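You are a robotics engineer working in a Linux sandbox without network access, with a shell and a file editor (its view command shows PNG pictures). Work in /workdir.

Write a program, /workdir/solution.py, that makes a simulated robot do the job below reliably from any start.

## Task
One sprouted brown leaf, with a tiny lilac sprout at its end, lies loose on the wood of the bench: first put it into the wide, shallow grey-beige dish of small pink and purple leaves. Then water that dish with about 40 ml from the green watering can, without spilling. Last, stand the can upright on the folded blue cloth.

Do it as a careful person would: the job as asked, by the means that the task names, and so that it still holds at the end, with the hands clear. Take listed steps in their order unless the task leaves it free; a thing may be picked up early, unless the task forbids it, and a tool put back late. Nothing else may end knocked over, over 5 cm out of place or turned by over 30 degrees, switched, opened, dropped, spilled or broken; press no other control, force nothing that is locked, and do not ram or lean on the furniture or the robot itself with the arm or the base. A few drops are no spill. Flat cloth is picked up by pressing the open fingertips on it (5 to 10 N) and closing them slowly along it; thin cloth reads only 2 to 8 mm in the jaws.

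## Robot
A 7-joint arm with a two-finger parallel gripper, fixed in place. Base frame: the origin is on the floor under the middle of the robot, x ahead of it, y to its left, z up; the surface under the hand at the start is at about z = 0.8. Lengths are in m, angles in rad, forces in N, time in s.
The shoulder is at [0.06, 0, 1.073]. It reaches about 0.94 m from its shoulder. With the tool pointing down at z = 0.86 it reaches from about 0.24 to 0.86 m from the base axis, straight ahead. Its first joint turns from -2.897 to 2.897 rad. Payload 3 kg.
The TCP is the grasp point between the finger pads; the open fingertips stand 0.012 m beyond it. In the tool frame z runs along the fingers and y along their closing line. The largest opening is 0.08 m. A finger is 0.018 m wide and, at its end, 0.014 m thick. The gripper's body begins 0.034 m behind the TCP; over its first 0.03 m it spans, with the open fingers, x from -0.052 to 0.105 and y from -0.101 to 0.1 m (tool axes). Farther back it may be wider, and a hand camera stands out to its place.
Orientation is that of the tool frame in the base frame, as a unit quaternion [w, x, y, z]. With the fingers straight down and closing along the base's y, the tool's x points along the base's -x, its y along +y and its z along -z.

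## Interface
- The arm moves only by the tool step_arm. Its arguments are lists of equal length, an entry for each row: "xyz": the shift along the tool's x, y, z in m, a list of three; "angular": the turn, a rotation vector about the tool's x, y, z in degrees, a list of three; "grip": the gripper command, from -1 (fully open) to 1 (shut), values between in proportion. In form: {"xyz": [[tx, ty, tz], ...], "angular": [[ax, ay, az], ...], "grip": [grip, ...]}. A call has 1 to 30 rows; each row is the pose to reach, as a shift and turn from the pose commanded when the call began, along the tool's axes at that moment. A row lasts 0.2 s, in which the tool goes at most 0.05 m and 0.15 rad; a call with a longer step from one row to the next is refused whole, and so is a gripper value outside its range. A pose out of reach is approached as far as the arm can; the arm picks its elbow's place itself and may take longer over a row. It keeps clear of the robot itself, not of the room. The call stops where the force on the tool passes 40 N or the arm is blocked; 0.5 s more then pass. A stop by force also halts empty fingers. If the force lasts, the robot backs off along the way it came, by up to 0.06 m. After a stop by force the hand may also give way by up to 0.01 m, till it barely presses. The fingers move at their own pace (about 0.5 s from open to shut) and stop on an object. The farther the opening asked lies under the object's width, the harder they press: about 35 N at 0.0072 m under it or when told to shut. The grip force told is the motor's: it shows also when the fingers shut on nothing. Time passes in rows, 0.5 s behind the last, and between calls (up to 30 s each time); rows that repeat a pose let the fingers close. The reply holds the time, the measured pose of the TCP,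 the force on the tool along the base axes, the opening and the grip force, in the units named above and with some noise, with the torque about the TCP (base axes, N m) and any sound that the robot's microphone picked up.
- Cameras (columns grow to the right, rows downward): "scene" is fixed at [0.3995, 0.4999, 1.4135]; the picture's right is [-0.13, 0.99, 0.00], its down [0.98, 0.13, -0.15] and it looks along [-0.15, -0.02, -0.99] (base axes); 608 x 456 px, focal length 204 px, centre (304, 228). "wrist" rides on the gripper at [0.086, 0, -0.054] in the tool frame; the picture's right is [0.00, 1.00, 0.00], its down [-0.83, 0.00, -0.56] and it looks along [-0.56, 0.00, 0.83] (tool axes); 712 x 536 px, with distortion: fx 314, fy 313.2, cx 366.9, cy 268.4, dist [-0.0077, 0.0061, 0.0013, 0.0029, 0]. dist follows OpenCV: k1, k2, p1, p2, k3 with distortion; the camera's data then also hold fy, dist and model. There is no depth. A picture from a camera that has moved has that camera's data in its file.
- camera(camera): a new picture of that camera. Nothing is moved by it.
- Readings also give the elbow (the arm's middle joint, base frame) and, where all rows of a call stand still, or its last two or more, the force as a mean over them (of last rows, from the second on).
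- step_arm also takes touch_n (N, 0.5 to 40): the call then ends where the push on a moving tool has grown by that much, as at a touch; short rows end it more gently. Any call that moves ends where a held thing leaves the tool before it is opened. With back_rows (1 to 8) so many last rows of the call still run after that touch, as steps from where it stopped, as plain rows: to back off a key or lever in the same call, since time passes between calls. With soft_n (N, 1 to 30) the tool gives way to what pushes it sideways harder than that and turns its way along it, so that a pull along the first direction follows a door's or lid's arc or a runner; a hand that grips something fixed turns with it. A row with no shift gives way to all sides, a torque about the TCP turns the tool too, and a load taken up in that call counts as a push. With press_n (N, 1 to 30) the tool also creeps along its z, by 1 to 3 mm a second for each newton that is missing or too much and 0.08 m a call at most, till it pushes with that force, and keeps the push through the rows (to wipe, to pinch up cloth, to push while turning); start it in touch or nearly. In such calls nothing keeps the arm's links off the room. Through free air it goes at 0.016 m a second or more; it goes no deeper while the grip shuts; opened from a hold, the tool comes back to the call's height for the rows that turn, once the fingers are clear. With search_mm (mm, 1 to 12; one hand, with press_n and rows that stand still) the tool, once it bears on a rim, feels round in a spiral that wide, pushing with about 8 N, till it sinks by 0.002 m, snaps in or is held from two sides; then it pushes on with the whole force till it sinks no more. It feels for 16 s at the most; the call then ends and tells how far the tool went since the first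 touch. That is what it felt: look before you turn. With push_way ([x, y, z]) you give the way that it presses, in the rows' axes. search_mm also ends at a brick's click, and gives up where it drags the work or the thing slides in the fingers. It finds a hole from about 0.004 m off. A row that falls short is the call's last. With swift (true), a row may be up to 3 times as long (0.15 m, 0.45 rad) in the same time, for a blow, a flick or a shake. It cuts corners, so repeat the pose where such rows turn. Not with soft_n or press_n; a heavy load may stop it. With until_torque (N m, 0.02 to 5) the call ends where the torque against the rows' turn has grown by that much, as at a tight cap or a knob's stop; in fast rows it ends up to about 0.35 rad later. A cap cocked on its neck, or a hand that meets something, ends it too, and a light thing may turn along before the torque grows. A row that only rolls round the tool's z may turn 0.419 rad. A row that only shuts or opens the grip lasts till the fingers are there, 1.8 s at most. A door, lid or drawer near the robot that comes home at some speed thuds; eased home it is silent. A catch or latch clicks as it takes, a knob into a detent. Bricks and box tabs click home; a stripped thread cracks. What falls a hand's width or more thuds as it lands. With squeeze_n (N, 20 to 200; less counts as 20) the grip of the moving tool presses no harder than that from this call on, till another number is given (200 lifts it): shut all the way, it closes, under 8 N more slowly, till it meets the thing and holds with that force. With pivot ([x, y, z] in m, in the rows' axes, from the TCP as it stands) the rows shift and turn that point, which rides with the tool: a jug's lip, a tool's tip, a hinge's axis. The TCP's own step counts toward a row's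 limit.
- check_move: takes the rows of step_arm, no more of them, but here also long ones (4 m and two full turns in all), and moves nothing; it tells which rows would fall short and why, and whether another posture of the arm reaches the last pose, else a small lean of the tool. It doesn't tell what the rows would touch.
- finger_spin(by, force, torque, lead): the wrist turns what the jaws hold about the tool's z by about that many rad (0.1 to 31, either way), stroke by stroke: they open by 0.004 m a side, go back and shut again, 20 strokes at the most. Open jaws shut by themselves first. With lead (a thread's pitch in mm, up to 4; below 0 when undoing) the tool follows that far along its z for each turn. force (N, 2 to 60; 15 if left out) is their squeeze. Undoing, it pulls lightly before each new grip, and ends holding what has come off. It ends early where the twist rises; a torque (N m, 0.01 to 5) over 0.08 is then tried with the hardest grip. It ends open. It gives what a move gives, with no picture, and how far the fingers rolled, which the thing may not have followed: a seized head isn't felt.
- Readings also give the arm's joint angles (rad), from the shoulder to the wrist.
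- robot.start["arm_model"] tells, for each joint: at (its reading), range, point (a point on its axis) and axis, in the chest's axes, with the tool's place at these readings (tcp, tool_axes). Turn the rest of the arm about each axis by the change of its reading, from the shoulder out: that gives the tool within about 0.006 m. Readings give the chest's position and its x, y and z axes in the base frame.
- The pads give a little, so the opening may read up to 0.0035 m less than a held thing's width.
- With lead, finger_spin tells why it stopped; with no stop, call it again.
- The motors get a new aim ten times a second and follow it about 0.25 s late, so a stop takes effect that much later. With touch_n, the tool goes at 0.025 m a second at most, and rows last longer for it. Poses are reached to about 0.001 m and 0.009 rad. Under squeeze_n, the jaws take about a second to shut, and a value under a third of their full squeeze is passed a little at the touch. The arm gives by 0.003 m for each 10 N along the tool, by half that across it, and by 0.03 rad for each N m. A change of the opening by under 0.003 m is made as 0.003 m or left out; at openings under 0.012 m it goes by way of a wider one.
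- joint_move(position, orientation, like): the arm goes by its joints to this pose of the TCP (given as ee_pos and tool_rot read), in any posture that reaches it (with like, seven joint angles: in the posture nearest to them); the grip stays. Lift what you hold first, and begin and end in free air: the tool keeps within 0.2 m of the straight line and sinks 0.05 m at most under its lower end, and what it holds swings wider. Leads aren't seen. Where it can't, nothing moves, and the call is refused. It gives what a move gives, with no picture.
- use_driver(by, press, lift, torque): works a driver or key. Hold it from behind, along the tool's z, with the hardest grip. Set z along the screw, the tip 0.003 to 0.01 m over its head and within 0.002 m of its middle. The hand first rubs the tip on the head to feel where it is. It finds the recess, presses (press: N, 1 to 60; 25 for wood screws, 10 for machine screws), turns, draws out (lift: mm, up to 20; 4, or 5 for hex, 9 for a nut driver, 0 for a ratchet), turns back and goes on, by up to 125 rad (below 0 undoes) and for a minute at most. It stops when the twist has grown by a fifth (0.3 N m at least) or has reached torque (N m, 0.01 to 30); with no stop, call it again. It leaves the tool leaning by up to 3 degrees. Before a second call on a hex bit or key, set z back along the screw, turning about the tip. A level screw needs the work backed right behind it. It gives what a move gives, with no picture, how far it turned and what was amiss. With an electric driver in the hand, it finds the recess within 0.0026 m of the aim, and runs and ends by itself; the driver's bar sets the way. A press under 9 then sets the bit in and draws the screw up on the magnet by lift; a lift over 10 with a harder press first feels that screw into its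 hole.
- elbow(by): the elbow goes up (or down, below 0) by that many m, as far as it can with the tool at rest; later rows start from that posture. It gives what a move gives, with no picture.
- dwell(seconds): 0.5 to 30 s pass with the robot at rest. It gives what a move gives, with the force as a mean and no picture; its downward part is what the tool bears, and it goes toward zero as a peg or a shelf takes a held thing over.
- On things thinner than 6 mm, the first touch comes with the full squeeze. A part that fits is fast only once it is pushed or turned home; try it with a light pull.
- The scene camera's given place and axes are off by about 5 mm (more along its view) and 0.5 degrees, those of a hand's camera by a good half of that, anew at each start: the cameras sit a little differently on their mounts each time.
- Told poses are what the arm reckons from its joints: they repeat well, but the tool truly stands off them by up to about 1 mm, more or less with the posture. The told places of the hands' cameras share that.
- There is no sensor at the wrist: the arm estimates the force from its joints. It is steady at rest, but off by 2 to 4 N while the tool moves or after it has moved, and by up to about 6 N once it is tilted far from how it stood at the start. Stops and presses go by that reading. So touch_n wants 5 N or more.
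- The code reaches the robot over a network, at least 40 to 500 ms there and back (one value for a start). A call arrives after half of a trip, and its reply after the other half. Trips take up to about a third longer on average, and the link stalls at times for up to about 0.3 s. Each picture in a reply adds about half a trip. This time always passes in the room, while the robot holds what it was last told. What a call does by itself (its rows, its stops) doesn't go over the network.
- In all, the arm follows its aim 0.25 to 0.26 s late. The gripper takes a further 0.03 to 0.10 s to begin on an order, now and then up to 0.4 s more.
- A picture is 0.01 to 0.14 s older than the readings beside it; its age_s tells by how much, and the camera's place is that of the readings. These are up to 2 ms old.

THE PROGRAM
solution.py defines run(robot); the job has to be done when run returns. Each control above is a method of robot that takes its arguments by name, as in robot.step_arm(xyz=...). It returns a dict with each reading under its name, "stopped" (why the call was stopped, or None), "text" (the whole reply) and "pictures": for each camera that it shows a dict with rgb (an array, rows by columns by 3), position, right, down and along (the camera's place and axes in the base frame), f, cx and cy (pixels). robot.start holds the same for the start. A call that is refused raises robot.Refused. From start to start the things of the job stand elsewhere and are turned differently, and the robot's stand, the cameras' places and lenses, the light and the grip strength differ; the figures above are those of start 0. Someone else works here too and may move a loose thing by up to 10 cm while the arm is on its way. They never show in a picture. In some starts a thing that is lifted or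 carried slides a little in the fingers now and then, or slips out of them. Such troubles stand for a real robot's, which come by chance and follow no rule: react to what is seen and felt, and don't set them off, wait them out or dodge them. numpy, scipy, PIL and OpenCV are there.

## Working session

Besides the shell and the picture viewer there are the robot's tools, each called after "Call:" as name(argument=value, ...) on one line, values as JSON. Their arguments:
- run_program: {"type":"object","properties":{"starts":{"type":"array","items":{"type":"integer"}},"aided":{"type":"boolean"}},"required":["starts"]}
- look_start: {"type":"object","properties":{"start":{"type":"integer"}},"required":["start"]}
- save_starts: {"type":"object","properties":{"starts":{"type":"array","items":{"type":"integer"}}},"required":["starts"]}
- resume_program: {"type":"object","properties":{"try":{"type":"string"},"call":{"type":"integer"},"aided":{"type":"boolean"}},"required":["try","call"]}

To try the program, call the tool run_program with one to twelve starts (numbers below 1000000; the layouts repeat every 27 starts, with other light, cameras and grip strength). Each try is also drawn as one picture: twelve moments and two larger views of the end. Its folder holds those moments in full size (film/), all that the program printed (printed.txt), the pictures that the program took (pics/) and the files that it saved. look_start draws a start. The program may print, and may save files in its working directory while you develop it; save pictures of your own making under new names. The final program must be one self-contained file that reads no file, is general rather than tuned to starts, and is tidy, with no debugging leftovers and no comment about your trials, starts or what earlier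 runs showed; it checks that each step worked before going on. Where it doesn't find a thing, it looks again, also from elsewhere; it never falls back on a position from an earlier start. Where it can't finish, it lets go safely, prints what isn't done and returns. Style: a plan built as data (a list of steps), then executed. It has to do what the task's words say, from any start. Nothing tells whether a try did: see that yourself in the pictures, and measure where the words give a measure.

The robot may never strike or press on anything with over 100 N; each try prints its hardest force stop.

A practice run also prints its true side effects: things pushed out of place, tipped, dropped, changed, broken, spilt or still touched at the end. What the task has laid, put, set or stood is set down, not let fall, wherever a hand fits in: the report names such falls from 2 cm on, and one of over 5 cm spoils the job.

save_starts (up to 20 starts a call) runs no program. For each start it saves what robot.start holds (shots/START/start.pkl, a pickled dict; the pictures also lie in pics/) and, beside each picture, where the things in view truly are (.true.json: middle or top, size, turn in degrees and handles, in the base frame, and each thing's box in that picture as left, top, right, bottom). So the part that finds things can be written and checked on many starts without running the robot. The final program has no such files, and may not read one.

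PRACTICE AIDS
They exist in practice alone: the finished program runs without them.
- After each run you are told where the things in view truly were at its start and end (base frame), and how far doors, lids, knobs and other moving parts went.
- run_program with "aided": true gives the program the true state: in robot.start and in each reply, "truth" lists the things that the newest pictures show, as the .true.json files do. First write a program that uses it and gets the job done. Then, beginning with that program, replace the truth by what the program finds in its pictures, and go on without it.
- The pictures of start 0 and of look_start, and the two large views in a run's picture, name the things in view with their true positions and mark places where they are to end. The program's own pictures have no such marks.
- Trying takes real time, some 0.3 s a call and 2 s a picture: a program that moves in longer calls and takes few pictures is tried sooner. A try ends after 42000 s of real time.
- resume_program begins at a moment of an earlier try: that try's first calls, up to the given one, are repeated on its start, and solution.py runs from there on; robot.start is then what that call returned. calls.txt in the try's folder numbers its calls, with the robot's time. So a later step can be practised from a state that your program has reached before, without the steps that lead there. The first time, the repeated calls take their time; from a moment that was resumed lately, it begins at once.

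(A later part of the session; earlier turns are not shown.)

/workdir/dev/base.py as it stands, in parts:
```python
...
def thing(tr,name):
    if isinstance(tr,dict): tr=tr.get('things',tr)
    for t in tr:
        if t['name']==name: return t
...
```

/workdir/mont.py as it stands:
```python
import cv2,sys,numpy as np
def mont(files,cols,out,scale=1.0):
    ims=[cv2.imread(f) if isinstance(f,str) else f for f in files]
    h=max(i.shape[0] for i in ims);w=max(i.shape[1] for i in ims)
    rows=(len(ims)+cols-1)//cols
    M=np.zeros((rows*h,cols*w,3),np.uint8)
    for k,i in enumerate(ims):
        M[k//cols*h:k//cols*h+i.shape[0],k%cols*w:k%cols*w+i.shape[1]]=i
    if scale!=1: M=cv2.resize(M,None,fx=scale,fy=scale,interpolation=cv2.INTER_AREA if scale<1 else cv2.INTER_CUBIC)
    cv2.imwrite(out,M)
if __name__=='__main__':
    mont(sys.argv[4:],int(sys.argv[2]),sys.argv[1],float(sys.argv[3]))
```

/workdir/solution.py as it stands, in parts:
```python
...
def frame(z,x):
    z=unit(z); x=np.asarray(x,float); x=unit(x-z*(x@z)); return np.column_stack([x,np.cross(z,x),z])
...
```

View /workdir/v/a.png

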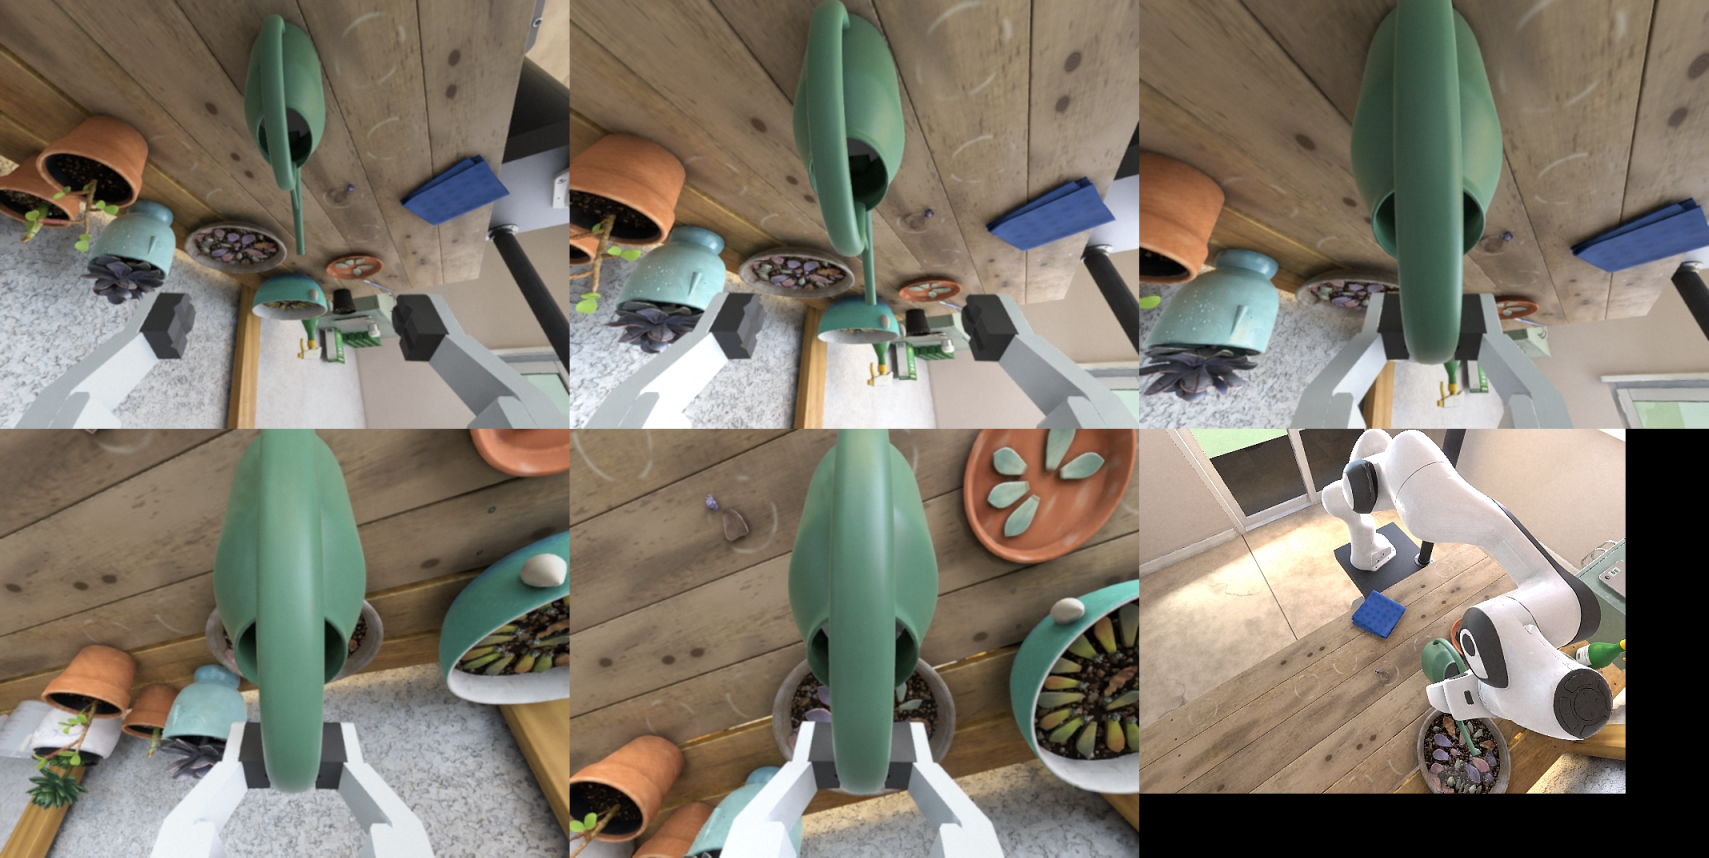

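```bash
cd /workdir; python3 - <<'E'
exec(open('dev/base.py').read())
d=pickle.load(open('runs/004_start10/rec.pkl','rb'))
for p in d['pics'][:7]:
    t=thing(p['truth'],'watering can'); P,R=p['ee']
    print(p['tag'],P,'az of y-90',np.degrees(math.atan2(R[1,1],R[0,1]))-90,'roll',np.degrees(R[2,1]),t['centre'],t['yaw'],t['tilt'],t['handles'])
for l in d['log'][:5]: print(l['text'],'\n')
print(set(k for l in d['log'] for k in l))
E
```

```text
pre [0.611  0.4744 1.1197] az of y-90 -207.29430289049358 roll 1.0790092220212388 [0.508, 0.528, 0.894] -21.0 0 [[0.567, 0.505, 0.979]]
pre2 [0.5831 0.4865 1.0357] az of y-90 -207.28865582162 roll 1.1054677350317157 [0.508, 0.528, 0.894] -21.0 0 [[0.567, 0.505, 0.979]]
at [0.564  0.495  0.9786] az of y-90 -207.29430289049358 roll 1.0790092220212388 [0.508, 0.528, 0.894] -21.0 0 [[0.567, 0.505, 0.979]]
shut [0.5642 0.4949 0.9782] az of y-90 -207.3797270708667 roll 1.2339067771699137 [0.509, 0.525, 0.894] -28.0 1 [[0.563, 0.495, 0.98]]
lift [0.5648 0.4958 1.0382] az of y-90 -207.37390163783897 roll 1.2604057899852998 [0.509, 0.526, 0.954] -27.0 1 [[0.563, 0.496, 1.04]]
over [0.1747 0.6263 1.0356] az of y-90 71.26144770592887 roll -0.09846898088798088 [0.198, 0.684, 0.95] -109.0 2 [[0.176, 0.628, 1.037]]
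t10 [0.1768 0.6326 1.0356] az of y-90 71.29791120204945 roll -0.05786862157096971 [0.195, 0.676, 0.941] -109.0 11 [[0.179, 0.635, 1.037]]
clock: 5.9
ee_pos: [0.611, 0.4744, 1.1197]
tool_rot: [-0.031, 0.957, -0.234, -0.167]
ft_force: [2.8, 0.3, 1.2]
moment: [0.12, 0.2, 0.04]
gripper_width: 0.0799
gripper_force: 0.1
joint angles: [0.695, 0.937, -0.248, 0.506, 0.503, 1.887, -2.019]
elbow: [0.3049, 0.1779, 1.1959]
out of reach, approached as far as the arm can: row 24 (row 24: the arm is stretched; short by 0.029 m and 0.105 rad)
joints allow a turn about the tool's z of: [4.014, -1.571]
chest position: [-0.0002, 0.0, 1.0728]
chest axes: [[1.0, 0.0, 0.0], [0.0, 1.0, 0.0], [0.0, 0.0, 1.0]] 

clock: 7.9
ee_pos: [0.5831, 0.4865, 1.0357]
tool_rot: [-0.031, 0.957, -0.234, -0.168]
ft_force: [2.2, -0.5, 1.0]
moment: [0.09, 0.2, 0.03]
gripper_width: 0.0799
gripper_force: 0.1
joint angles: [0.791, 0.702, -0.197, 1.129, 0.422, 1.508, -2.101]
elbow: [0.258, 0.1782, 1.2619]
joints allow a turn about the tool's z of: [4.363, -1.571]
chest position: [-0.0002, 0.0, 1.0728]
chest axes: [[1.0, 0.0, 0.0], [0.0, 1.0, 0.0], [0.0, 0.0, 1.0]] 

clock: 10.0
ee_pos: [0.564, 0.495, 0.9786]
tool_rot: [-0.031, 0.957, -0.234, -0.167]
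ft_force: [1.7, 0.3, 2.0]
moment: [0.09, 0.12, 0.02]
gripper_width: 0.04
gripper_force: 0.1
joint angles: [0.82, 0.691, -0.176, 1.292, 0.424, 1.353, -2.119]
elbow: [0.251, 0.1829, 1.2652]
joints allow a turn about the tool's z of: [4.363, -1.571]
chest position: [-0.0002, 0.0, 1.0728]
chest axes: [[1.0, 0.0, 0.0], [0.0, 1.0, 0.0], [0.0, 0.0, 1.0]] 

clock: 12.2
ee_pos: [0.5641, 0.4949, 0.9786]
tool_rot: [-0.031, 0.957, -0.234, -0.167]
ft_force: [1.8, 0.3, 1.9]
mean force: [1.79, 0.3, 1.99]
moment: [0.09, 0.15, 0.02]
gripper_width: 0.04
gripper_force: 0.2
joint angles: [0.82, 0.691, -0.176, 1.292, 0.424, 1.353, -2.119]
elbow: [0.251, 0.1829, 1.2652]
chest position: [-0.0002, 0.0, 1.0728]
chest axes: [[1.0, 0.0, 0.0], [0.0, 1.0, 0.0], [0.0, 0.0, 1.0]] 

clock: 13.9
ee_pos: [0.5642, 0.4949, 0.9782]
tool_rot: [-0.03, 0.957, -0.235, -0.168]
ft_force: [2.3, -0.1, 1.9]
mean force: [2.27, -0.05, 1.92]
moment: [0.17, 0.24, -0.04]
gripper_width: 0.0162
gripper_force: 23.0
joint angles: [0.82, 0.691, -0.176, 1.292, 0.424, 1.354, -2.119]
elbow: [0.251, 0.1829, 1.2652]
joints allow a turn about the tool's z of: [4.363, -1.571]
chest position: [-0.0002, 0.0, 1.0728]
chest axes: [[1.0, 0.0, 0.0], [0.0, 1.0, 0.0], [0.0, 0.0, 1.0]] 

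{'clock', 'joint angles', 'ee_pos', 'chest position', 'tool_rot', 'gripper_force', 'text', 'stopped', 'chest axes', 'out of reach, approached as far as the arm can', 'moment', 'gripper_width', "joints allow a turn about the tool's z of", 'elbow', 'mean force', 'truth', 'ft_force'}
```

```bash
cd /workdir; ls runs/004_start10/film; python3 - <<'E'
import pickle,cv2
from mont import mont
d=pickle.load(open('runs/004_start10/rec.pkl','rb'))
P=d['pics']
def c(i,x,y,w,h,s,g=1.0):
    import numpy as np
    im=P[i]['rgb'][y:y+h,x:x+w,::-1].astype('f4')/255
    return cv2.resize((im**g*255).astype('u1'),None,fx=s,fy=s,interpolation=cv2.INTER_CUBIC)
mont([c(1,290,130,150,150,4,0.6),c(-3,290,220,150,150,4,0.6),c(-2,330,306,150,150,4)],3,'v/a.png')
print(cv2.imread('runs/004_start10/film.png').shape)
E
```

```text
00_0s.png
01_18s.png
02_30s.png
03_46s.png
04_59s.png
05_78s.png
06_89s.png
07_107s.png
08_121s.png
09_143s.png
10_160s.png
11_183s.png
(1000, 1280, 3)
```

View /workdir/v/a.png

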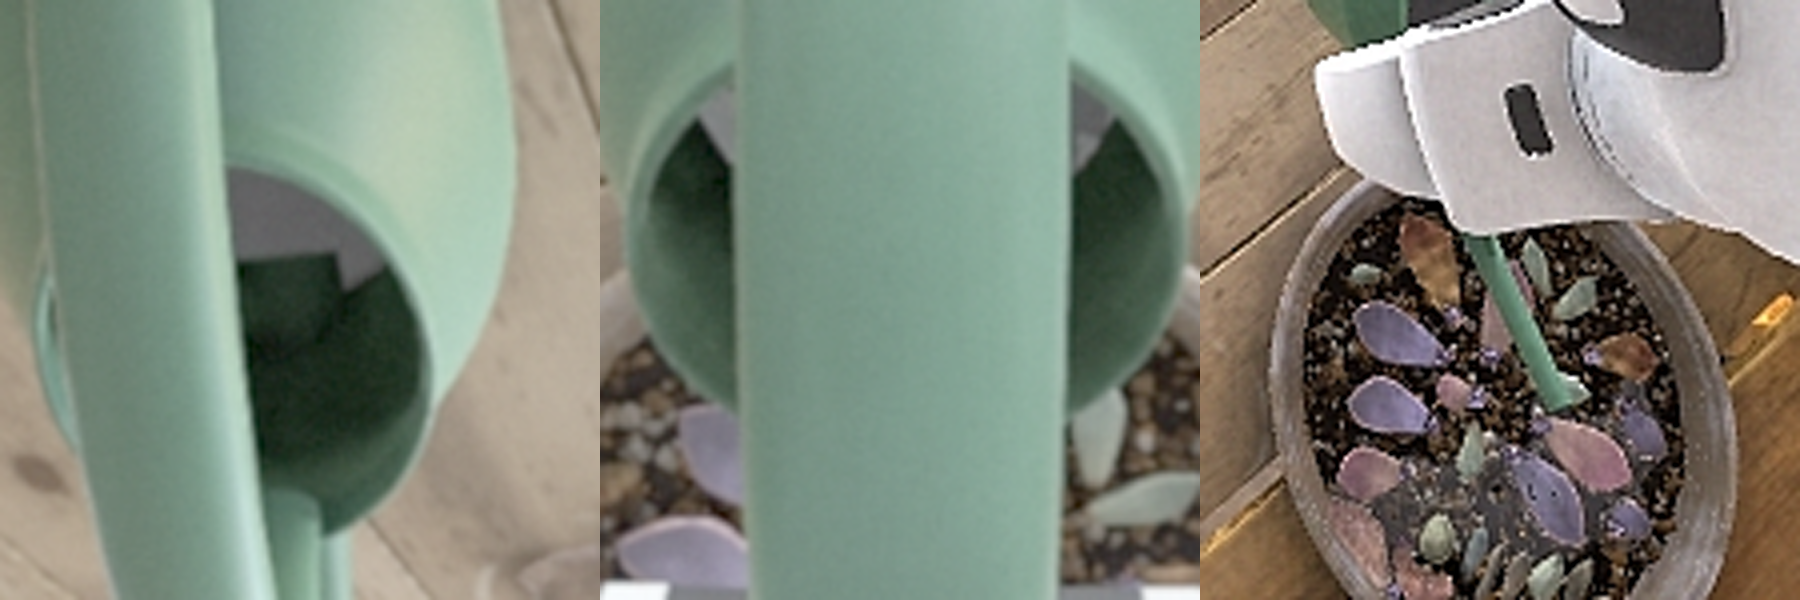

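View /workdir/runs/004_start10/film.png

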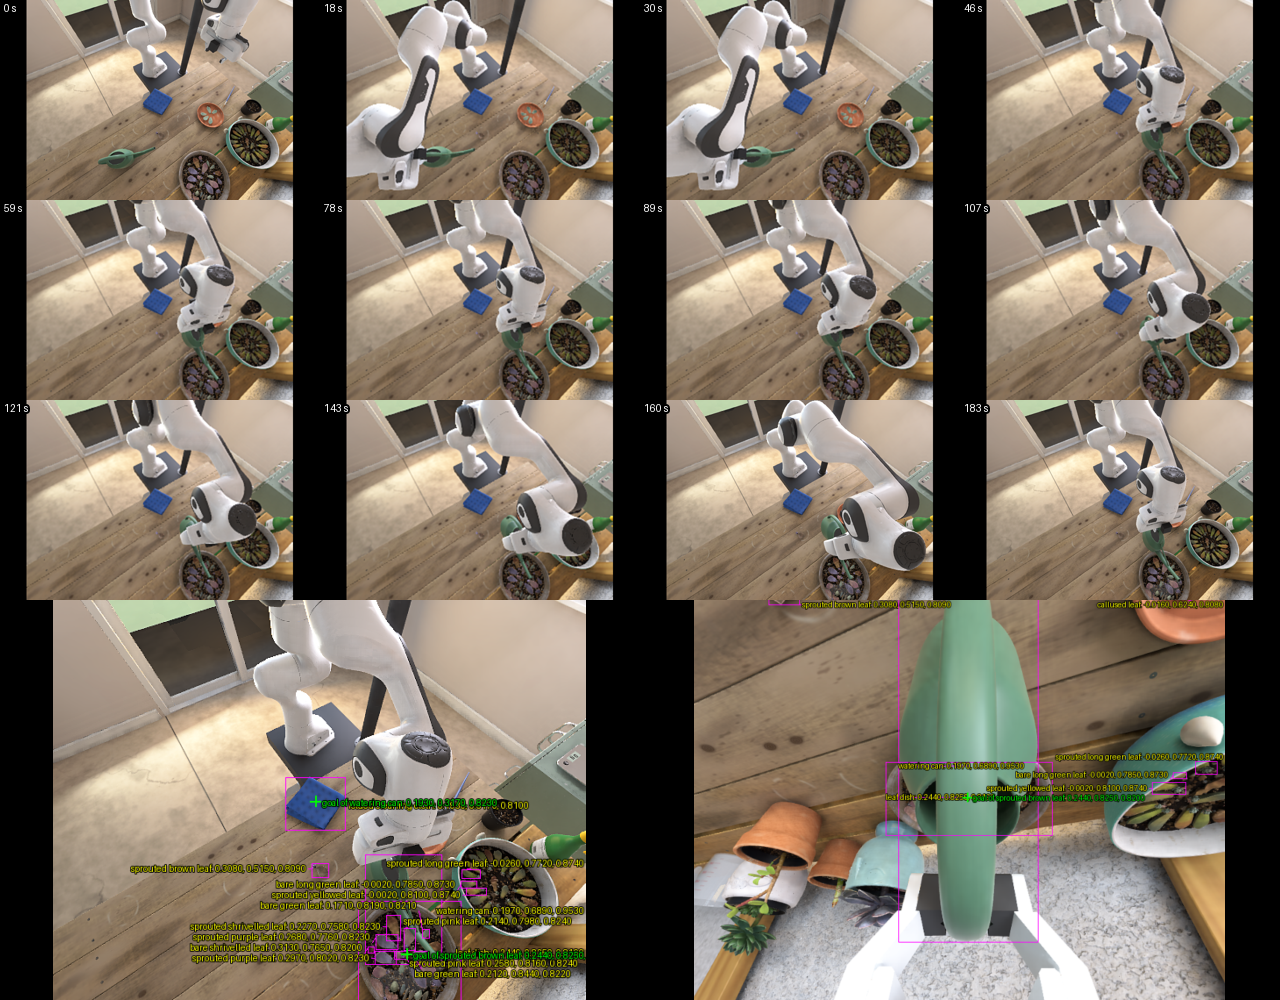

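```bash
cd /workdir
cat > dev/p1.py <<'E'
import math
from dataclasses import dataclass

import cv2
import numpy as np
from scipy.optimize import least_squares, minimize
from scipy.spatial.transform import Rotation

BENCH = 0.8
UP = np.array([0.0, 0.0, 1.0])
X_AXIS, Y_AXIS = np.eye(3)[:2]
DEG = math.pi / 180


class Trouble(Exception):
    """A step didn't work."""


# --------------------------------------------------------------------- geometry

def unit(v):
    return np.asarray(v, float) / np.linalg.norm(v)


def wrap(angle):
    return (angle + math.pi) % (2 * math.pi) - math.pi


def heading(angle):
    return np.array([math.cos(angle), math.sin(angle), 0.0])


def bearing(v):
    return math.atan2(v[1], v[0])


def turn(axis, angle):
    """Pose that turns about an axis through the origin."""
    pose = np.eye(4)
    pose[:3, :3] = Rotation.from_rotvec(unit(axis) * angle).as_matrix()
    return pose


def shift(v):
    pose = np.eye(4)
    pose[:3, 3] = v
    return pose


def axes(z, x):
    """Pose with its z along `z` and its x as near to `x` as can be."""
    z = unit(z)
    x = unit(x - z * np.dot(x, z))
    pose = np.eye(4)
    pose[:3, :3] = np.column_stack([x, np.cross(z, x), z])
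    return pose


def inverse(pose):
    return np.linalg.inv(pose)


def apply(pose, points):
    return np.asarray(points) @ pose[:3, :3].T + pose[:3, 3]


def rotvec(pose):
    return Rotation.from_matrix(pose[..., :3, :3]).as_rotvec()


def nudge(six):
    """Pose from a shift and a rotation vector."""
    pose = shift(six[:3])
    pose[:3, :3] = Rotation.from_rotvec(six[3:]).as_matrix()
    return pose


def gap(a, b):
    """Distance and angle between two poses."""
    step = inverse(a) @ b
    return np.linalg.norm(step[:3, 3]), np.linalg.norm(rotvec(step))


def blend(a, b, s):
    step = inverse(a) @ b
    return a @ nudge(np.r_[step[:3, 3], rotvec(step)] * s)


def line(a, b, count=6):
    return [blend(a, b, s) for s in np.linspace(0, 1, count + 1)[1:]]

E
cat > dev/p2.py <<'E'

# ---------------------------------------------------------------------- the arm

class Kinematics:
    """Forward and inverse kinematics, for many postures at once."""

    def __init__(self, start):
        model = start["arm_model"]
        chest = shift(start["chest position"])
        chest[:3, :3] = np.array(start["chest axes"]).T
        self.zero = np.array(model["at"])
        self.points = apply(chest, model["point"])
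        self.axes = np.array([unit(chest[:3, :3] @ a) for a in model["axis"]])
        tool_axes = np.array(model["tool_axes"])
        self.tool = chest @ shift(model["tcp"]) @ axes(tool_axes[2], tool_axes[0])
        self.shoulder = self.points[1]
        self.low, self.high = np.array(model["range"]).T
        self.low[3] = 0.5    # the elbow is straight here
        self.low[5] = 0.1    # and here the wrist

    def forward(self, q):
        """Tool poses, and the point and axis of each joint, for postures q (n x 7)."""
        chain = np.tile(np.eye(4), (len(q), 1, 1))
        points, directions = [], []
        for j, (point, axis) in enumerate(zip(self.points, self.axes)):
            points.append(chain[:, :3, :3] @ point + chain[:, :3, 3])
            directions.append(chain[:, :3, :3] @ axis)
            joint = np.tile(np.eye(4), (len(q), 1, 1))
            joint[:, :3, :3] = Rotation.from_rotvec(np.outer(q[:, j] - self.zero[j], axis)).as_matrix()
            joint[:, :3, 3] = point - joint[:, :3, :3] @ point
            chain = chain @ joint
        return chain @ self.tool, np.stack(points, 1), np.stack(directions, 1)

    def guess(self, poses):
        """Rough elbow-up postures for these tool poses."""
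        out = poses[:, :3, 3] - self.shoulder
        q = np.tile([0.0, 0.3, 0.0, 1.8, 0.0, 1.05, 0.0], (len(poses), 1))
        q[:, 0] = np.arctan2(out[:, 1], out[:, 0])
        middle = (self.low[6] + self.high[6]) / 2
        yaw = np.arctan2(-poses[:, 0, 1], poses[:, 1, 1])
        q[:, 6] = middle + wrap(q[:, 0] - yaw - middle)
        return q

    def solve(self, poses, q=None, rounds=25):
        """Postures for the poses, and their margins to the joints' ends (below 0: no reach)."""
        poses = np.asarray(poses)
        q = self.guess(poses) if q is None else np.array(q, float)
        for k in range(rounds + 1):
            tool, points, directions = self.forward(q)
            error = np.hstack([poses[:, :3, 3] - tool[:, :3, 3],
                               0.3 * rotvec(poses[:, :3, :3] @ tool[:, :3, :3].transpose(0, 2, 1))])
            if k == rounds:
                break
            swing = np.cross(directions, tool[:, None, :3, 3] - points)
            jac = np.concatenate([swing, 0.3 * directions], 2).transpose(0, 2, 1)
            pull = np.zeros_like(q)
            pull[:, 2] = -0.5 * q[:, 2] * (k < rounds - 3)
            rest = error[..., None] - jac @ pull[..., None]
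            gram = jac @ jac.transpose(0, 2, 1) + 1e-4 * np.eye(6)
            step = pull + (jac.transpose(0, 2, 1) @ np.linalg.solve(gram, rest))[..., 0]
            step /= np.maximum(1, np.abs(step).max(1, keepdims=True) / 0.4)
            q = np.clip(q + step, self.low, self.high)
        miss = np.linalg.norm(error, axis=1)
        margin = np.minimum(q - self.low, self.high - q).min(1)
        return q, np.where(miss < 0.002, margin, -miss)

    def track(self, paths, q):
        """Postures along paths (n x k poses) begun in postures q, and the least margin of each."""
        paths = np.asarray(paths)
        q = np.broadcast_to(q, (len(paths), 7))
        postures, margins = [], []
        for k in range(paths.shape[1]):
            q, margin = self.solve(paths[:, k], q, rounds=6)
            postures.append(q)
            margins.append(margin)
        return np.stack(postures, 1), np.min(margins, 0)


class Arm:
    """Moves the tool along poses given in the base frame."""

    OPENING = 0.08

    def __init__(self, robot):
        self.robot = robot
        self.model = Kinematics(robot.start)
        self.reading = robot.start
        self.aim = self.pose
        self.grip = 1 - 2 * min(self.width / self.OPENING, 1)

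    @property
    def pose(self):
        w, x, y, z = self.reading["tool_rot"]
        pose = shift(self.reading["ee_pos"])
        pose[:3, :3] = Rotation.from_quat([x, y, z, w]).as_matrix()
        return pose

    @property
    def joints(self):
        return np.array(self.reading["joint angles"])

    @property
    def width(self):
        return self.reading["gripper_width"]

    def send(self, poses, **options):
        """One call of step_arm. Tells whether it ran to its end."""
        steps = inverse(self.aim) @ np.array(poses)
        self.reading = self.robot.step_arm(xyz=steps[:, :3, 3].tolist(),
                                           angular=np.degrees(rotvec(steps)).tolist(),
                                           grip=[self.grip] * len(poses), **options)
        distance, angle = gap(poses[-1], self.pose)
        short = any(key.startswith("out of reach") for key in self.reading)
        arrived = not self.reading["stopped"] and distance < 0.006 and angle < 0.03
        self.aim = poses[-1] if arrived and not short else self.pose
        return arrived

    def follow(self, path, speed=0.2, spin=0.6, **options):
        """Goes through the poses, easing in and out. Tells whether it got to the last."""
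        path = [self.aim] + list(path)
        rows = [max(d / speed, a / spin) / 0.2 + 1e-6 for d, a in map(gap, path, path[1:])]
        marks = np.r_[0, np.cumsum(rows)]
        calls = math.ceil(marks[-1] / 24)
        share = marks[-1] / calls
        count = math.ceil(share) + (4 if share > 2 else 1)
        pace = np.minimum(np.minimum(np.arange(count) + 1, count - np.arange(count)) / 4, 1)
        for call in range(calls):
            places = np.interp(share * (call + np.cumsum(pace) / pace.sum()), marks, np.arange(len(path)))
            legs = np.minimum(places.astype(int), len(path) - 2)
            if not self.send([blend(path[k], path[k + 1], s - k) for k, s in zip(legs, places)], **options):
                return False
        return True

    def move(self, path, **options):
        if not self.follow(path, **options):
            raise Trouble(f"the arm stopped short ({self.reading['stopped'] or 'out of reach'})")

    def swing(self, postures, goal, count=16):
        """Tool poses on the joints' straight way from here through postures to the goal pose."""
        corners = [self.joints] + list(postures)
        q = np.vstack([np.linspace(a, b, count + 1)[1:] for a, b in zip(corners, corners[1:])])
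        poses = self.model.forward(np.vstack([self.joints, q]))[0]
        first, last = inverse(poses[0]) @ self.aim, inverse(poses[-1]) @ goal
        return [p @ blend(first, last, s) for p, s in zip(poses, np.linspace(0, 1, len(poses)))][1:]

    def jaws(self, width, rows=3, **options):
        self.grip = float(np.clip(1 - 2 * width / self.OPENING, -1, 1))
        self.send([self.aim] * rows, **options)

    def rest(self, seconds):
        """Waits, and gives the mean force on the tool."""
        self.reading = self.robot.dwell(seconds=seconds)
        return np.array(self.reading["mean force"])

E
cat > dev/dbg.py <<'E'

import pickle
REC={'pics':[],'log':[]}
def thing(tr,name):
    for t in tr or []:
        if t['name']==name: return t
def can_pose(t):
    return shift([t['centre'][0],t['centre'][1],0.8])@turn(UP,math.radians(t['yaw'])+math.pi)@shift([-0.049,0,0])
def pic(A,tag='',cam='wrist'):
    res=A.robot.camera(camera=cam); p=dict(res['pictures'][cam]); p['truth']=res.get('truth'); p['tag']=tag
    p['pose']=A.pose; p['aim']=A.aim; p['reading']=dict(A.reading); REC['pics'].append(p); return p
def save(): pickle.dump(REC,open('rec.pkl','wb'))
def goto(A,T):
    q,m=A.model.solve([T])
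    if m[0]<0: print('NOREACH',m); return False
    ok=A.follow(A.swing(q,T))
    if not ok: print('SHORT',A.reading['text'])
    return ok
CAM=shift([0.086,0,-0.054])@axes([-0.56,0,0.83],-X_AXIS)
def look_pose(target,dist,az,el):
    a=heading(az)*math.cos(el)-UP*math.sin(el)
    return shift(np.asarray(target)-a*dist)@axes(a,heading(az)*math.sin(el)+UP*math.cos(el))@inverse(CAM)
def weigh(A,sec=1.0,tag=''):
    F=A.rest(sec); r=A.reading; REC['log'].append((tag,dict(r)))
    print(tag,'t',r['clock'],'F',r['mean force'],'M',r['moment'],'w',r['gripper_width'],r['gripper_force']);return F
E
cat > mk.sh <<'E'
#!/bin/bash
cat dev/p[0-9].py dev/dbg.py "$@" > solution.py
E
chmod +x mk.sh
cat > dev/e3.py <<'E'
TIP=np.array([0.187,0,0.161])
def run(robot):
    A=Arm(robot); tr=robot.start['truth']
    can=thing(tr,'watering can'); dish=thing(tr,'leaf dish')
    C=can_pose(can); D=np.array(dish['centre'])
    G=shift([-0.041,0,0.177])@turn(Y_AXIS,-20*DEG)@turn(X_AXIS,-22*DEG)@axes(-UP,-X_AXIS)@shift([0,0,0.002])
    az=bearing(C[:3,3]-A.model.shoulder)
    for daz,el in [(0,75),(0.6,60),(-0.6,60)]:
        goto(A,look_pose(C[:3,3]+[0,0,0.126],0.26,az+daz,el*DEG)); pic(A,'look')
    goto(A,C@G@shift([0,0,-0.07])); pic(A,'pre')
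    A.jaws(0.05)
    A.move([C@G],speed=0.06); pic(A,'at'); weigh(A,1,'open')
    A.jaws(0); weigh(A,1,'shut'); p=pic(A,'shut'); print(thing(p['truth'],'watering can'))
    A.move([shift([0,0,0.06])@C@G],speed=0.06); weigh(A,1,'lift'); p=pic(A,'lift'); print(thing(p['truth'],'watering can'))
    az=bearing(D-A.model.shoulder)
    def tool(t):
        tip=D-heading(az)*0.04; tip[2]=max(0.91,1.02-0.11*t/27)
        return shift(tip)@turn(UP,az)@turn(Y_AXIS,t*DEG)@shift(-TIP)@G
    A.move([shift(-0.1*heading(az))@tool(0),tool(0)],speed=0.1,spin=0.4)
    pic(A,'t0')
    for t in (10,20,25):
        A.move(line(A.aim,tool(t)),speed=0.1,spin=0.2); p=pic(A,'t%d'%t); print(thing(p['truth'],'watering can'))
    for i in range(3): pic(A,'ref')
    for t in np.arange(29,42,1.0):
        A.send([tool(t)]); print('tilt',t,A.reading['clock'],A.reading['ft_force'])
        F=[]
        for i in range(4):
            pic(A,'t%d'%t); F.append(weigh(A,0.5,'t%d'%t)[2])
        p=pic(A,'t%d'%t); print(thing(p['truth'],'watering can')['tilt'])
        if t>=37: break
    A.move(line(A.aim,tool(25)),speed=0.1,spin=0.2)
    for i in range(3): pic(A,'ref2')
    A.move(line(A.aim,tool(0)),speed=0.1,spin=0.2); pic(A,'t0b')
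    save()
E
./mk.sh dev/e3.py
```

```text
(no output)
```

Call:
run_program(starts=[3], aided=true)

```text
start 3: the program crashed; ended at 14 s after 8 calls; force stops 0; side effects: none; picture: runs/005_start3/film.png
truly, at the start (base frame, m): sprouted brown leaf middle [0.227, 0.524, 0.809], turned 52.0 degrees; leaf dish middle [0.194, 0.825, 0.819], turned 0.0 degrees; watering can middle [0.49, 0.584, 0.894], turned 141.0 degrees; folded cleaning cloth middle [0.386, 0.328, 0.81], turned -134.0 degrees; bare green leaf middle [0.215, 0.738, 0.821], turned 0.0 degrees; callused leaf middle [-0.061, 0.567, 0.809], turned 0.0 degrees; sprouted shrivelled leaf middle [0.177, 0.758, 0.823], turned 0.0 degrees; sprouted pink leaf middle [0.146, 0.754, 0.824], turned 0.0 degrees; callused leaf middle [-0.053, 0.596, 0.81], turned 0.0 degrees; bare shrivelled leaf middle [0.263, 0.765, 0.82], turned 3.0 degrees; sprouted purple leaf middle [0.218, 0.776, 0.823], turned 0.0 degrees; callused leaf middle [-0.066, 0.624, 0.808], turned 0.0 degrees; wide clay saucer middle [-0.09, 0.595, 0.811], turned 0.0 degrees
truly, at the end (base frame, m): leaf dish middle [0.194, 0.825, 0.819], turned 0.0 degrees; watering can middle [0.49, 0.584, 0.894], turned 141.0 degrees; folded cleaning cloth middle [0.386, 0.328, 0.81], turned -134.0 degrees; jade cutting middle [0.55, 0.796, 0.897], turned 0.0 degrees; clay pot with the jade middle [0.55, 0.796, 0.847], turned 0.0 degrees; sprouted purple leaf middle [0.247, 0.802, 0.823], turned 0.0 degrees; sprouted pink leaf middle [0.208, 0.816, 0.824], turned 0.0 degrees; bare green leaf middle [0.223, 0.838, 0.821], turned 0.0 degrees; bare grey leaf middle [0.253, 0.874, 0.819], turned 0.0 degrees; bare grey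 leaf middle [0.251, 0.885, 0.819], turned 1.0 degrees; sprouted purple leaf middle [0.202, 0.873, 0.823], turned 0.0 degrees; bare green leaf middle [0.162, 0.844, 0.822], turned 0.0 degrees; sprouted pink leaf middle [0.171, 0.87, 0.824], turned 0.0 degrees; sprouted purple leaf middle [0.177, 0.91, 0.823], turned 0.0 degrees; sprouted purple leaf middle [0.137, 0.882, 0.823], turned 0.0 degrees
NOREACH [-0.29335871]
NOREACH [-0.76886438]
Traceback (most recent call last):
  File "solution.py", line 282, in run
    A.move([C@G],speed=0.06); pic(A,'at'); weigh(A,1,'open')
    ~~~~~~^^^^^^^^^^^^^^^^^^
  File "solution.py", line 227, in move
    raise Trouble(f"the arm stopped short ({self.reading['stopped'] or 'out of reach'})")
<run_path>.Trouble: the arm stopped short (out of reach)
```

```bash
cd /workdir; cat > dev/reach.py <<'E'
exec(open('dev/p1.py').read()+open('dev/p2.py').read()+open('dev/dbg.py').read())
import json,time
TIP=np.array([0.187,0,0.161])
def G(p,l,flip=False,pt=(-0.041,0,0.177)):
    return shift(pt)@turn(Y_AXIS,-p*DEG)@turn(X_AXIS,l*DEG)@axes(-UP,X_AXIS if flip else -X_AXIS)
for s in range(27):
    st=pickle.load(open(f'shots/{s}/start.pkl','rb')); K=Kinematics(st)
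    tr=json.load(open(f'shots/{s}/pics/000_scene.true.json'))['things']+json.load(open(f'shots/{s}/pics/000_wrist.true.json'))['things']
    C=can_pose(thing(tr,'watering can')); D=np.array(thing(tr,'leaf dish')['centre'])
    out=C[:3,3]-K.shoulder; phi=np.degrees(wrap(bearing(C[:3,0])-bearing(out)))
    az=bearing(D-K.shoulder); tip=D-heading(az)*0.04; tip[2]=0.91
    P=shift(tip)@turn(UP,az)@turn(Y_AXIS,37*DEG)@shift(-TIP)
    o=[]
    for p in (10,20,30):
        ls=(-25,-12,0,12,25)
        g=np.array([G(p,l) for l in ls])
        m=np.minimum(K.solve(C@g)[1],K.solve(shift([0,0,0.05])@C@g)[1]); m2=K.solve(P@g)[1]
        o.append(''.join('#' if a>0.15 and b>0.15 else 'c' if a>0.15 else 'p' if b>0.15 else '.' for a,b in zip(m,m2)))
    print(s,'r %.2f phi %4.0f'%(np.linalg.norm(out[:2]),phi),o)
E
python3 dev/reach.py
```

```text
0 r 0.91 phi  130 ['ppppp', 'ppppp', 'ppppp']
1 r 0.71 phi   22 ['#####', '#####', 'pp###']
2 r 0.76 phi  149 ['#pppp', 'ppppp', 'ppppp']
3 r 0.73 phi  -96 ['pp##p', 'ppppp', 'ppppp']
4 r 0.72 phi   58 ['#####', 'p####', 'p####']
5 r 0.81 phi  -20 ['#####', '#####', '#####']
6 r 0.74 phi   77 ['####p', '####p', '####p']
7 r 0.81 phi  -79 ['ppp##', 'ppp##', 'ppp##']
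8 r 0.84 phi  -91 ['....c', 'pppp#', 'ppppp']
9 r 0.88 phi  -76 ['pppp#', 'pppp#', 'pppp#']
10 r 0.71 phi  113 ['###pp', '###pp', '###pp']
11 r 0.58 phi  120 ['#####', '#####', '#####']
12 r 0.80 phi  162 ['ppppp', 'ppppp', 'ppppp']
13 r 0.77 phi  -43 ['p####', '#####', '####p']
14 r 0.81 phi  -71 ['ppp##', 'pp###', 'pp###']
15 r 0.72 phi -154 ['ppp##', 'ppppp', 'ppppp']
16 r 0.76 phi  -90 ['pp###', 'pp##p', 'pp#pp']
17 r 0.78 phi  -15 ['#####', '#####', '#####']
18 r 0.72 phi   74 ['####p', '####p', '####p']
19 r 0.79 phi  -56 ['pp###', 'p####', 'p###p']
20 r 0.53 phi  -76 ['####p', '####p', '#pppp']
21 r 0.87 phi  116 ['.....', 'ppppp', 'ppppp']
22 r 0.80 phi  -77 ['p.cc#', 'pp###', 'pp###']
23 r 0.68 phi    2 ['#####', '#####', '##p##']
24 r 0.90 phi  129 ['ppppp', 'ppppp', 'ppppp']
25 r 0.76 phi  -68 ['p####', 'p####', 'p####']
26 r 0.67 phi  -55 ['#####', '####p', '####p']
```

Call:
run_program(starts=[23], aided=true)

```text
start 23: the program ran to its end; ended at 114 s after 125 calls; force stops 0; side effects: watering can is still touched; picture: runs/006_start23/film.png
truly, at the start (base frame, m): sprouted brown leaf middle [0.292, 0.503, 0.809], turned -80.0 degrees; leaf dish middle [0.244, 0.825, 0.819], turned 0.0 degrees; watering can middle [0.566, 0.524, 0.894], turned -132.0 degrees; folded cleaning cloth middle [0.26, 0.327, 0.81], turned 135.0 degrees
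truly, at the end (base frame, m): sprouted brown leaf middle [0.292, 0.503, 0.809], turned -80.0 degrees; leaf dish middle [0.244, 0.825, 0.819], turned 0.0 degrees; watering can middle [0.165, 0.648, 0.949], turned -94.0 degrees; folded cleaning cloth middle [0.26, 0.327, 0.81], turned 135.0 degrees; sprouted shrivelled leaf middle [0.227, 0.758, 0.823], turned -1.0 degrees; callused leaf middle [-0.003, 0.596, 0.81], turned 0.0 degrees; callused leaf middle [-0.011, 0.567, 0.809], turned 0.0 degrees; sprouted purple leaf middle [0.27, 0.773, 0.825], turned 1.0 degrees; callused leaf middle [-0.016, 0.624, 0.808], turned 0.0 degrees; bare green leaf middle [0.177, 0.794, 0.822], turned 0.0 degrees; sprouted pink leaf middle [0.229, 0.805, 0.823], turned 12.0 degrees; wide clay saucer middle [-0.04, 0.595, 0.811], turned 0.0 degrees; bare long green leaf middle [-0.002, 0.785, 0.873], turned 0.0 degrees; sprouted purple leaf middle [0.297, 0.802, 0.823], turned 0.0 degrees; callused leaf middle [-0.061, 0.566, 0.809], turned 0.0 degrees; sprouted pink leaf middle [0.259, 0.815, 0.824], turned 0.0 degrees
58] M [0.22, -0.48, -0.05] w 0.0148 39.2
t30 t 53.7 F [-0.35, -0.1, -3.52] M [0.21, -0.5, -0.05] w 0.0148 39.3
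t30 t 55.2 F [-0.36, -0.09, -3.45] M [0.21, -0.48, -0.04] w 0.0148 38.9
t30 t 56.7 F [-0.35, -0.06, -3.37] M [0.21, -0.48, -0.05] w 0.0148 39.4
42
tilt 31.0 57.9 [-0.4, -0.1, -3.7]
t31 t 59.3 F [-0.53, -0.04, -3.42] M [0.13, -0.33, -0.14] w 0.0148 39.4
t31 t 60.8 F [-0.53, -0.05, -3.36] M [0.14, -0.32, -0.13] w 0.0148 39.5
t31 t 62.2 F [-0.52, -0.07, -3.29] M [0.12, -0.32, -0.13] w 0.0148 39.3
t31 t 63.7 F [-0.56, -0.06, -3.24] M [0.12, -0.32, -0.14] w 0.0148 39.1
43
tilt 32.0 64.8 [-0.8, 0.3, -2.8]
t32 t 66.3 F [-0.83, 0.29, -2.8] M [0.11, -0.37, -0.09] w 0.0148 39.0
t32 t 67.8 F [-0.81, 0.3, -2.75] M [0.11, -0.36, -0.1] w 0.0148 39.2
t32 t 69.3 F [-0.79, 0.3, -2.68] M [0.11, -0.36, -0.09] w 0.0148 38.9
t32 t 70.7 F [-0.8, 0.29, -2.63] M [0.11, -0.37, -0.09] w 0.0148 38.2
44
tilt 33.0 71.9 [-0.5, 0.9, -2.8]
t33 t 73.4 F [-0.43, 0.75, -2.51] M [0.13, -0.3, -0.11] w 0.0144 39.2
t33 t 74.8 F [-0.44, 0.75, -2.43] M [0.13, -0.3, -0.11] w 0.0144 39.1
t33 t 76.3 F [-0.44, 0.77, -2.39] M [0.13, -0.3, -0.11] w 0.0144 39.3
t33 t 77.8 F [-0.39, 0.77, -2.37] M [0.14, -0.29, -0.12] w 0.0144 38.7
45
tilt 34.0 79.0 [-0.5, 0.7, -2.8]
t34 t 80.4 F [-0.45, 0.67, -2.77] M [0.11, -0.35, -0.08] w 0.0144 39.3
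t34 t 81.9 F [-0.49, 0.67, -2.72] M [0.09, -0.35, -0.08] w 0.0144 39.2
t34 t 83.3 F [-0.5, 0.69, -2.67] M [0.1, -0.34, -0.09] w 0.0144 39.0
t34 t 84.8 F [-0.5, 0.69, -2.67] M [0.11, -0.35, -0.08] w 0.0144 38.5
46
tilt 35.0 86.1 [-1.3, 0.6, -2.2]
t35 t 87.6 F [-1.37, 0.71, -1.88] M [0.01, -0.36, -0.09] w 0.0144 39.0
t35 t 89.0 F [-1.36, 0.72, -1.83] M [0.01, -0.37, -0.08] w 0.0144 39.1
t35 t 90.5 F [-1.37, 0.69, -1.78] M [0.02, -0.35, -0.09] w 0.0144 38.5
t35 t 92.0 F [-1.35, 0.66, -1.76] M [0.01, -0.35, -0.08] w 0.0144 38.8
47
tilt 36.0 93.1 [-1.2, 0.4, -1.9]
t36 t 94.7 F [-1.13, 0.34, -1.75] M [-0.02, -0.28, -0.04] w 0.0144 38.7
t36 t 96.2 F [-1.13, 0.33, -1.7] M [-0.03, -0.28, -0.05] w 0.0144 38.9
t36 t 97.6 F [-1.15, 0.37, -1.67] M [-0.03, -0.28, -0.04] w 0.0144 38.9
t36 t 99.1 F [-1.15, 0.33, -1.65] M [-0.02, -0.28, -0.04] w 0.0144 38.8
48
tilt 37.0 100.3 [-1.4, 0.4, -1.1]
t37 t 101.8 F [-1.18, 0.3, -1.21] M [-0.02, -0.19, -0.12] w 0.0144 38.8
t37 t 103.3 F [-1.19, 0.3, -1.2] M [-0.02, -0.18, -0.13] w 0.0144 39.0
t37 t 104.7 F [-1.17, 0.31, -1.21] M [-0.03, -0.18, -0.12] w 0.0144 39.3
t37 t 106.2 F [-1.15, 0.31, -1.23] M [-0.02, -0.2, -0.12] w 0.0144 39.0
49
```

```bash
cd /workdir; head -16 runs/006_start23/printed.txt | cut -c1-200; python3 - <<'E'
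import pickle,cv2
from mont import mont
d=pickle.load(open('runs/006_start23/rec.pkl','rb'))
P=d['pics']
print([(i,p['tag']) for i,p in enumerate(P)])
mont([P[i]['rgb'][:,:,::-1] for i in (0,4,5,7,11,14)],3,'v/a.png',0.8)
E
```

```text
open t 19.7 F [-0.51, 0.34, 0.78] M [0.17, -0.06, 0.04] w 0.0502 0.1
shut t 22.8 F [-0.03, 0.1, 0.8] M [0.22, -0.03, 0.01] w 0.0163 39.3
{'name': 'watering can', 'centre': [0.564, 0.525, 0.894], 'size': [0.284, 0.092, 0.187], 'yaw': -130.0, 'tilt': 1, 'foot_top_z': [0.8, 0.988], 'handles': [[0.524, 0.478, 0.98]]}
lift t 27.5 F [-0.14, -0.36, -4.39] M [-0.07, -0.1, -0.11] w 0.0163 38.7
{'name': 'watering can', 'centre': [0.556, 0.52, 0.945], 'size': [0.284, 0.092, 0.187], 'yaw': -131.0, 'tilt': 7, 'foot_top_z': [0.835, 1.055], 'handles': [[0.524, 0.477, 1.037]]}
{'name': 'watering can', 'centre': [0.179, 0.624, 0.923], 'size': [0.284, 0.092, 0.187], 'yaw': -99.0, 'tilt': 27, 'foot_top_z': [0.774, 1.073], 'handles': [[0.194, 0.596, 1.025]]}
{'name': 'watering can', 'centre': [0.177, 0.618, 0.914], 'size': [0.284, 0.092, 0.187], 'yaw': -99.0, 'tilt': 35, 'foot_top_z': [0.751, 1.076], 'handles': [[0.197, 0.606, 1.017]]}
{'name': 'watering can', 'centre': [0.175, 0.619, 0.91], 'size': [0.284, 0.092, 0.187], 'yaw': -98.0, 'tilt': 39, 'foot_top_z': [0.743, 1.077], 'handles': [[0.198, 0.615, 1.013]]}
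tilt 29.0 43.8 [-0.6, -0.6, -4.2]
t29 t 45.2 F [-0.3, -0.45, -3.88] M [0.15, -0.37, -0.08] w 0.0148 38.9
t29 t 46.7 F [-0.29, -0.43, -3.73] M [0.15, -0.37, -0.08] w 0.0148 39.2
t29 t 48.1 F [-0.28, -0.43, -3.6] M [0.15, -0.34, -0.08] w 0.0148 39.0
t29 t 49.6 F [-0.3, -0.47, -3.5] M [0.14, -0.35, -0.08] w 0.0148 38.5
41
tilt 30.0 50.8 [-0.6, 0.1, -3.7]
t30 t 52.3 F [-0.38, -0.1, -3.58] M [0.22, -0.48, -0.05] w 0.0148 39.2
[(0, 'look'), (1, 'look'), (2, 'look'), (3, 'pre'), (4, 'at'), (5, 'shut'), (6, 'lift'), (7, 't0'), (8, 't10'), (9, 't20'), (10, 't25'), (11, 'ref'), (12, 'ref'), (13, 'ref'), (14, 't29'), (15, 't29'), (16, 't29'), (17, 't29'), (18, 't29'), (19, 't30'), (20, 't30'), (21, 't30'), (22, 't30'), (23, 't30'), (24, 't31'), (25, 't31'), (26, 't31'), (27, 't31'), (28, 't31'), (29, 't32'), (30, 't32'), (31, 't32'), (32, 't32'), (33, 't32'), (34, 't33'), (35, 't33'), (36, 't33'), (37, 't33'), (38, 't33'), (39, 't34'), (40, 't34'), (41, 't34'), (42, 't34'), (43, 't34'), (44, 't35'), (45, 't35'), (46, 't35'), (47, 't35'), (48, 't35'), (49, 't36'), (50, 't36'), (51, 't36'), (52, 't36'), (53, 't36'), (54, 't37'), (55, 't37'), (56, 't37'), (57, 't37'), (58, 't37'), (59, 'ref2'), (60, 'ref2'), (61, 'ref2'), (62, 't0b')]
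```

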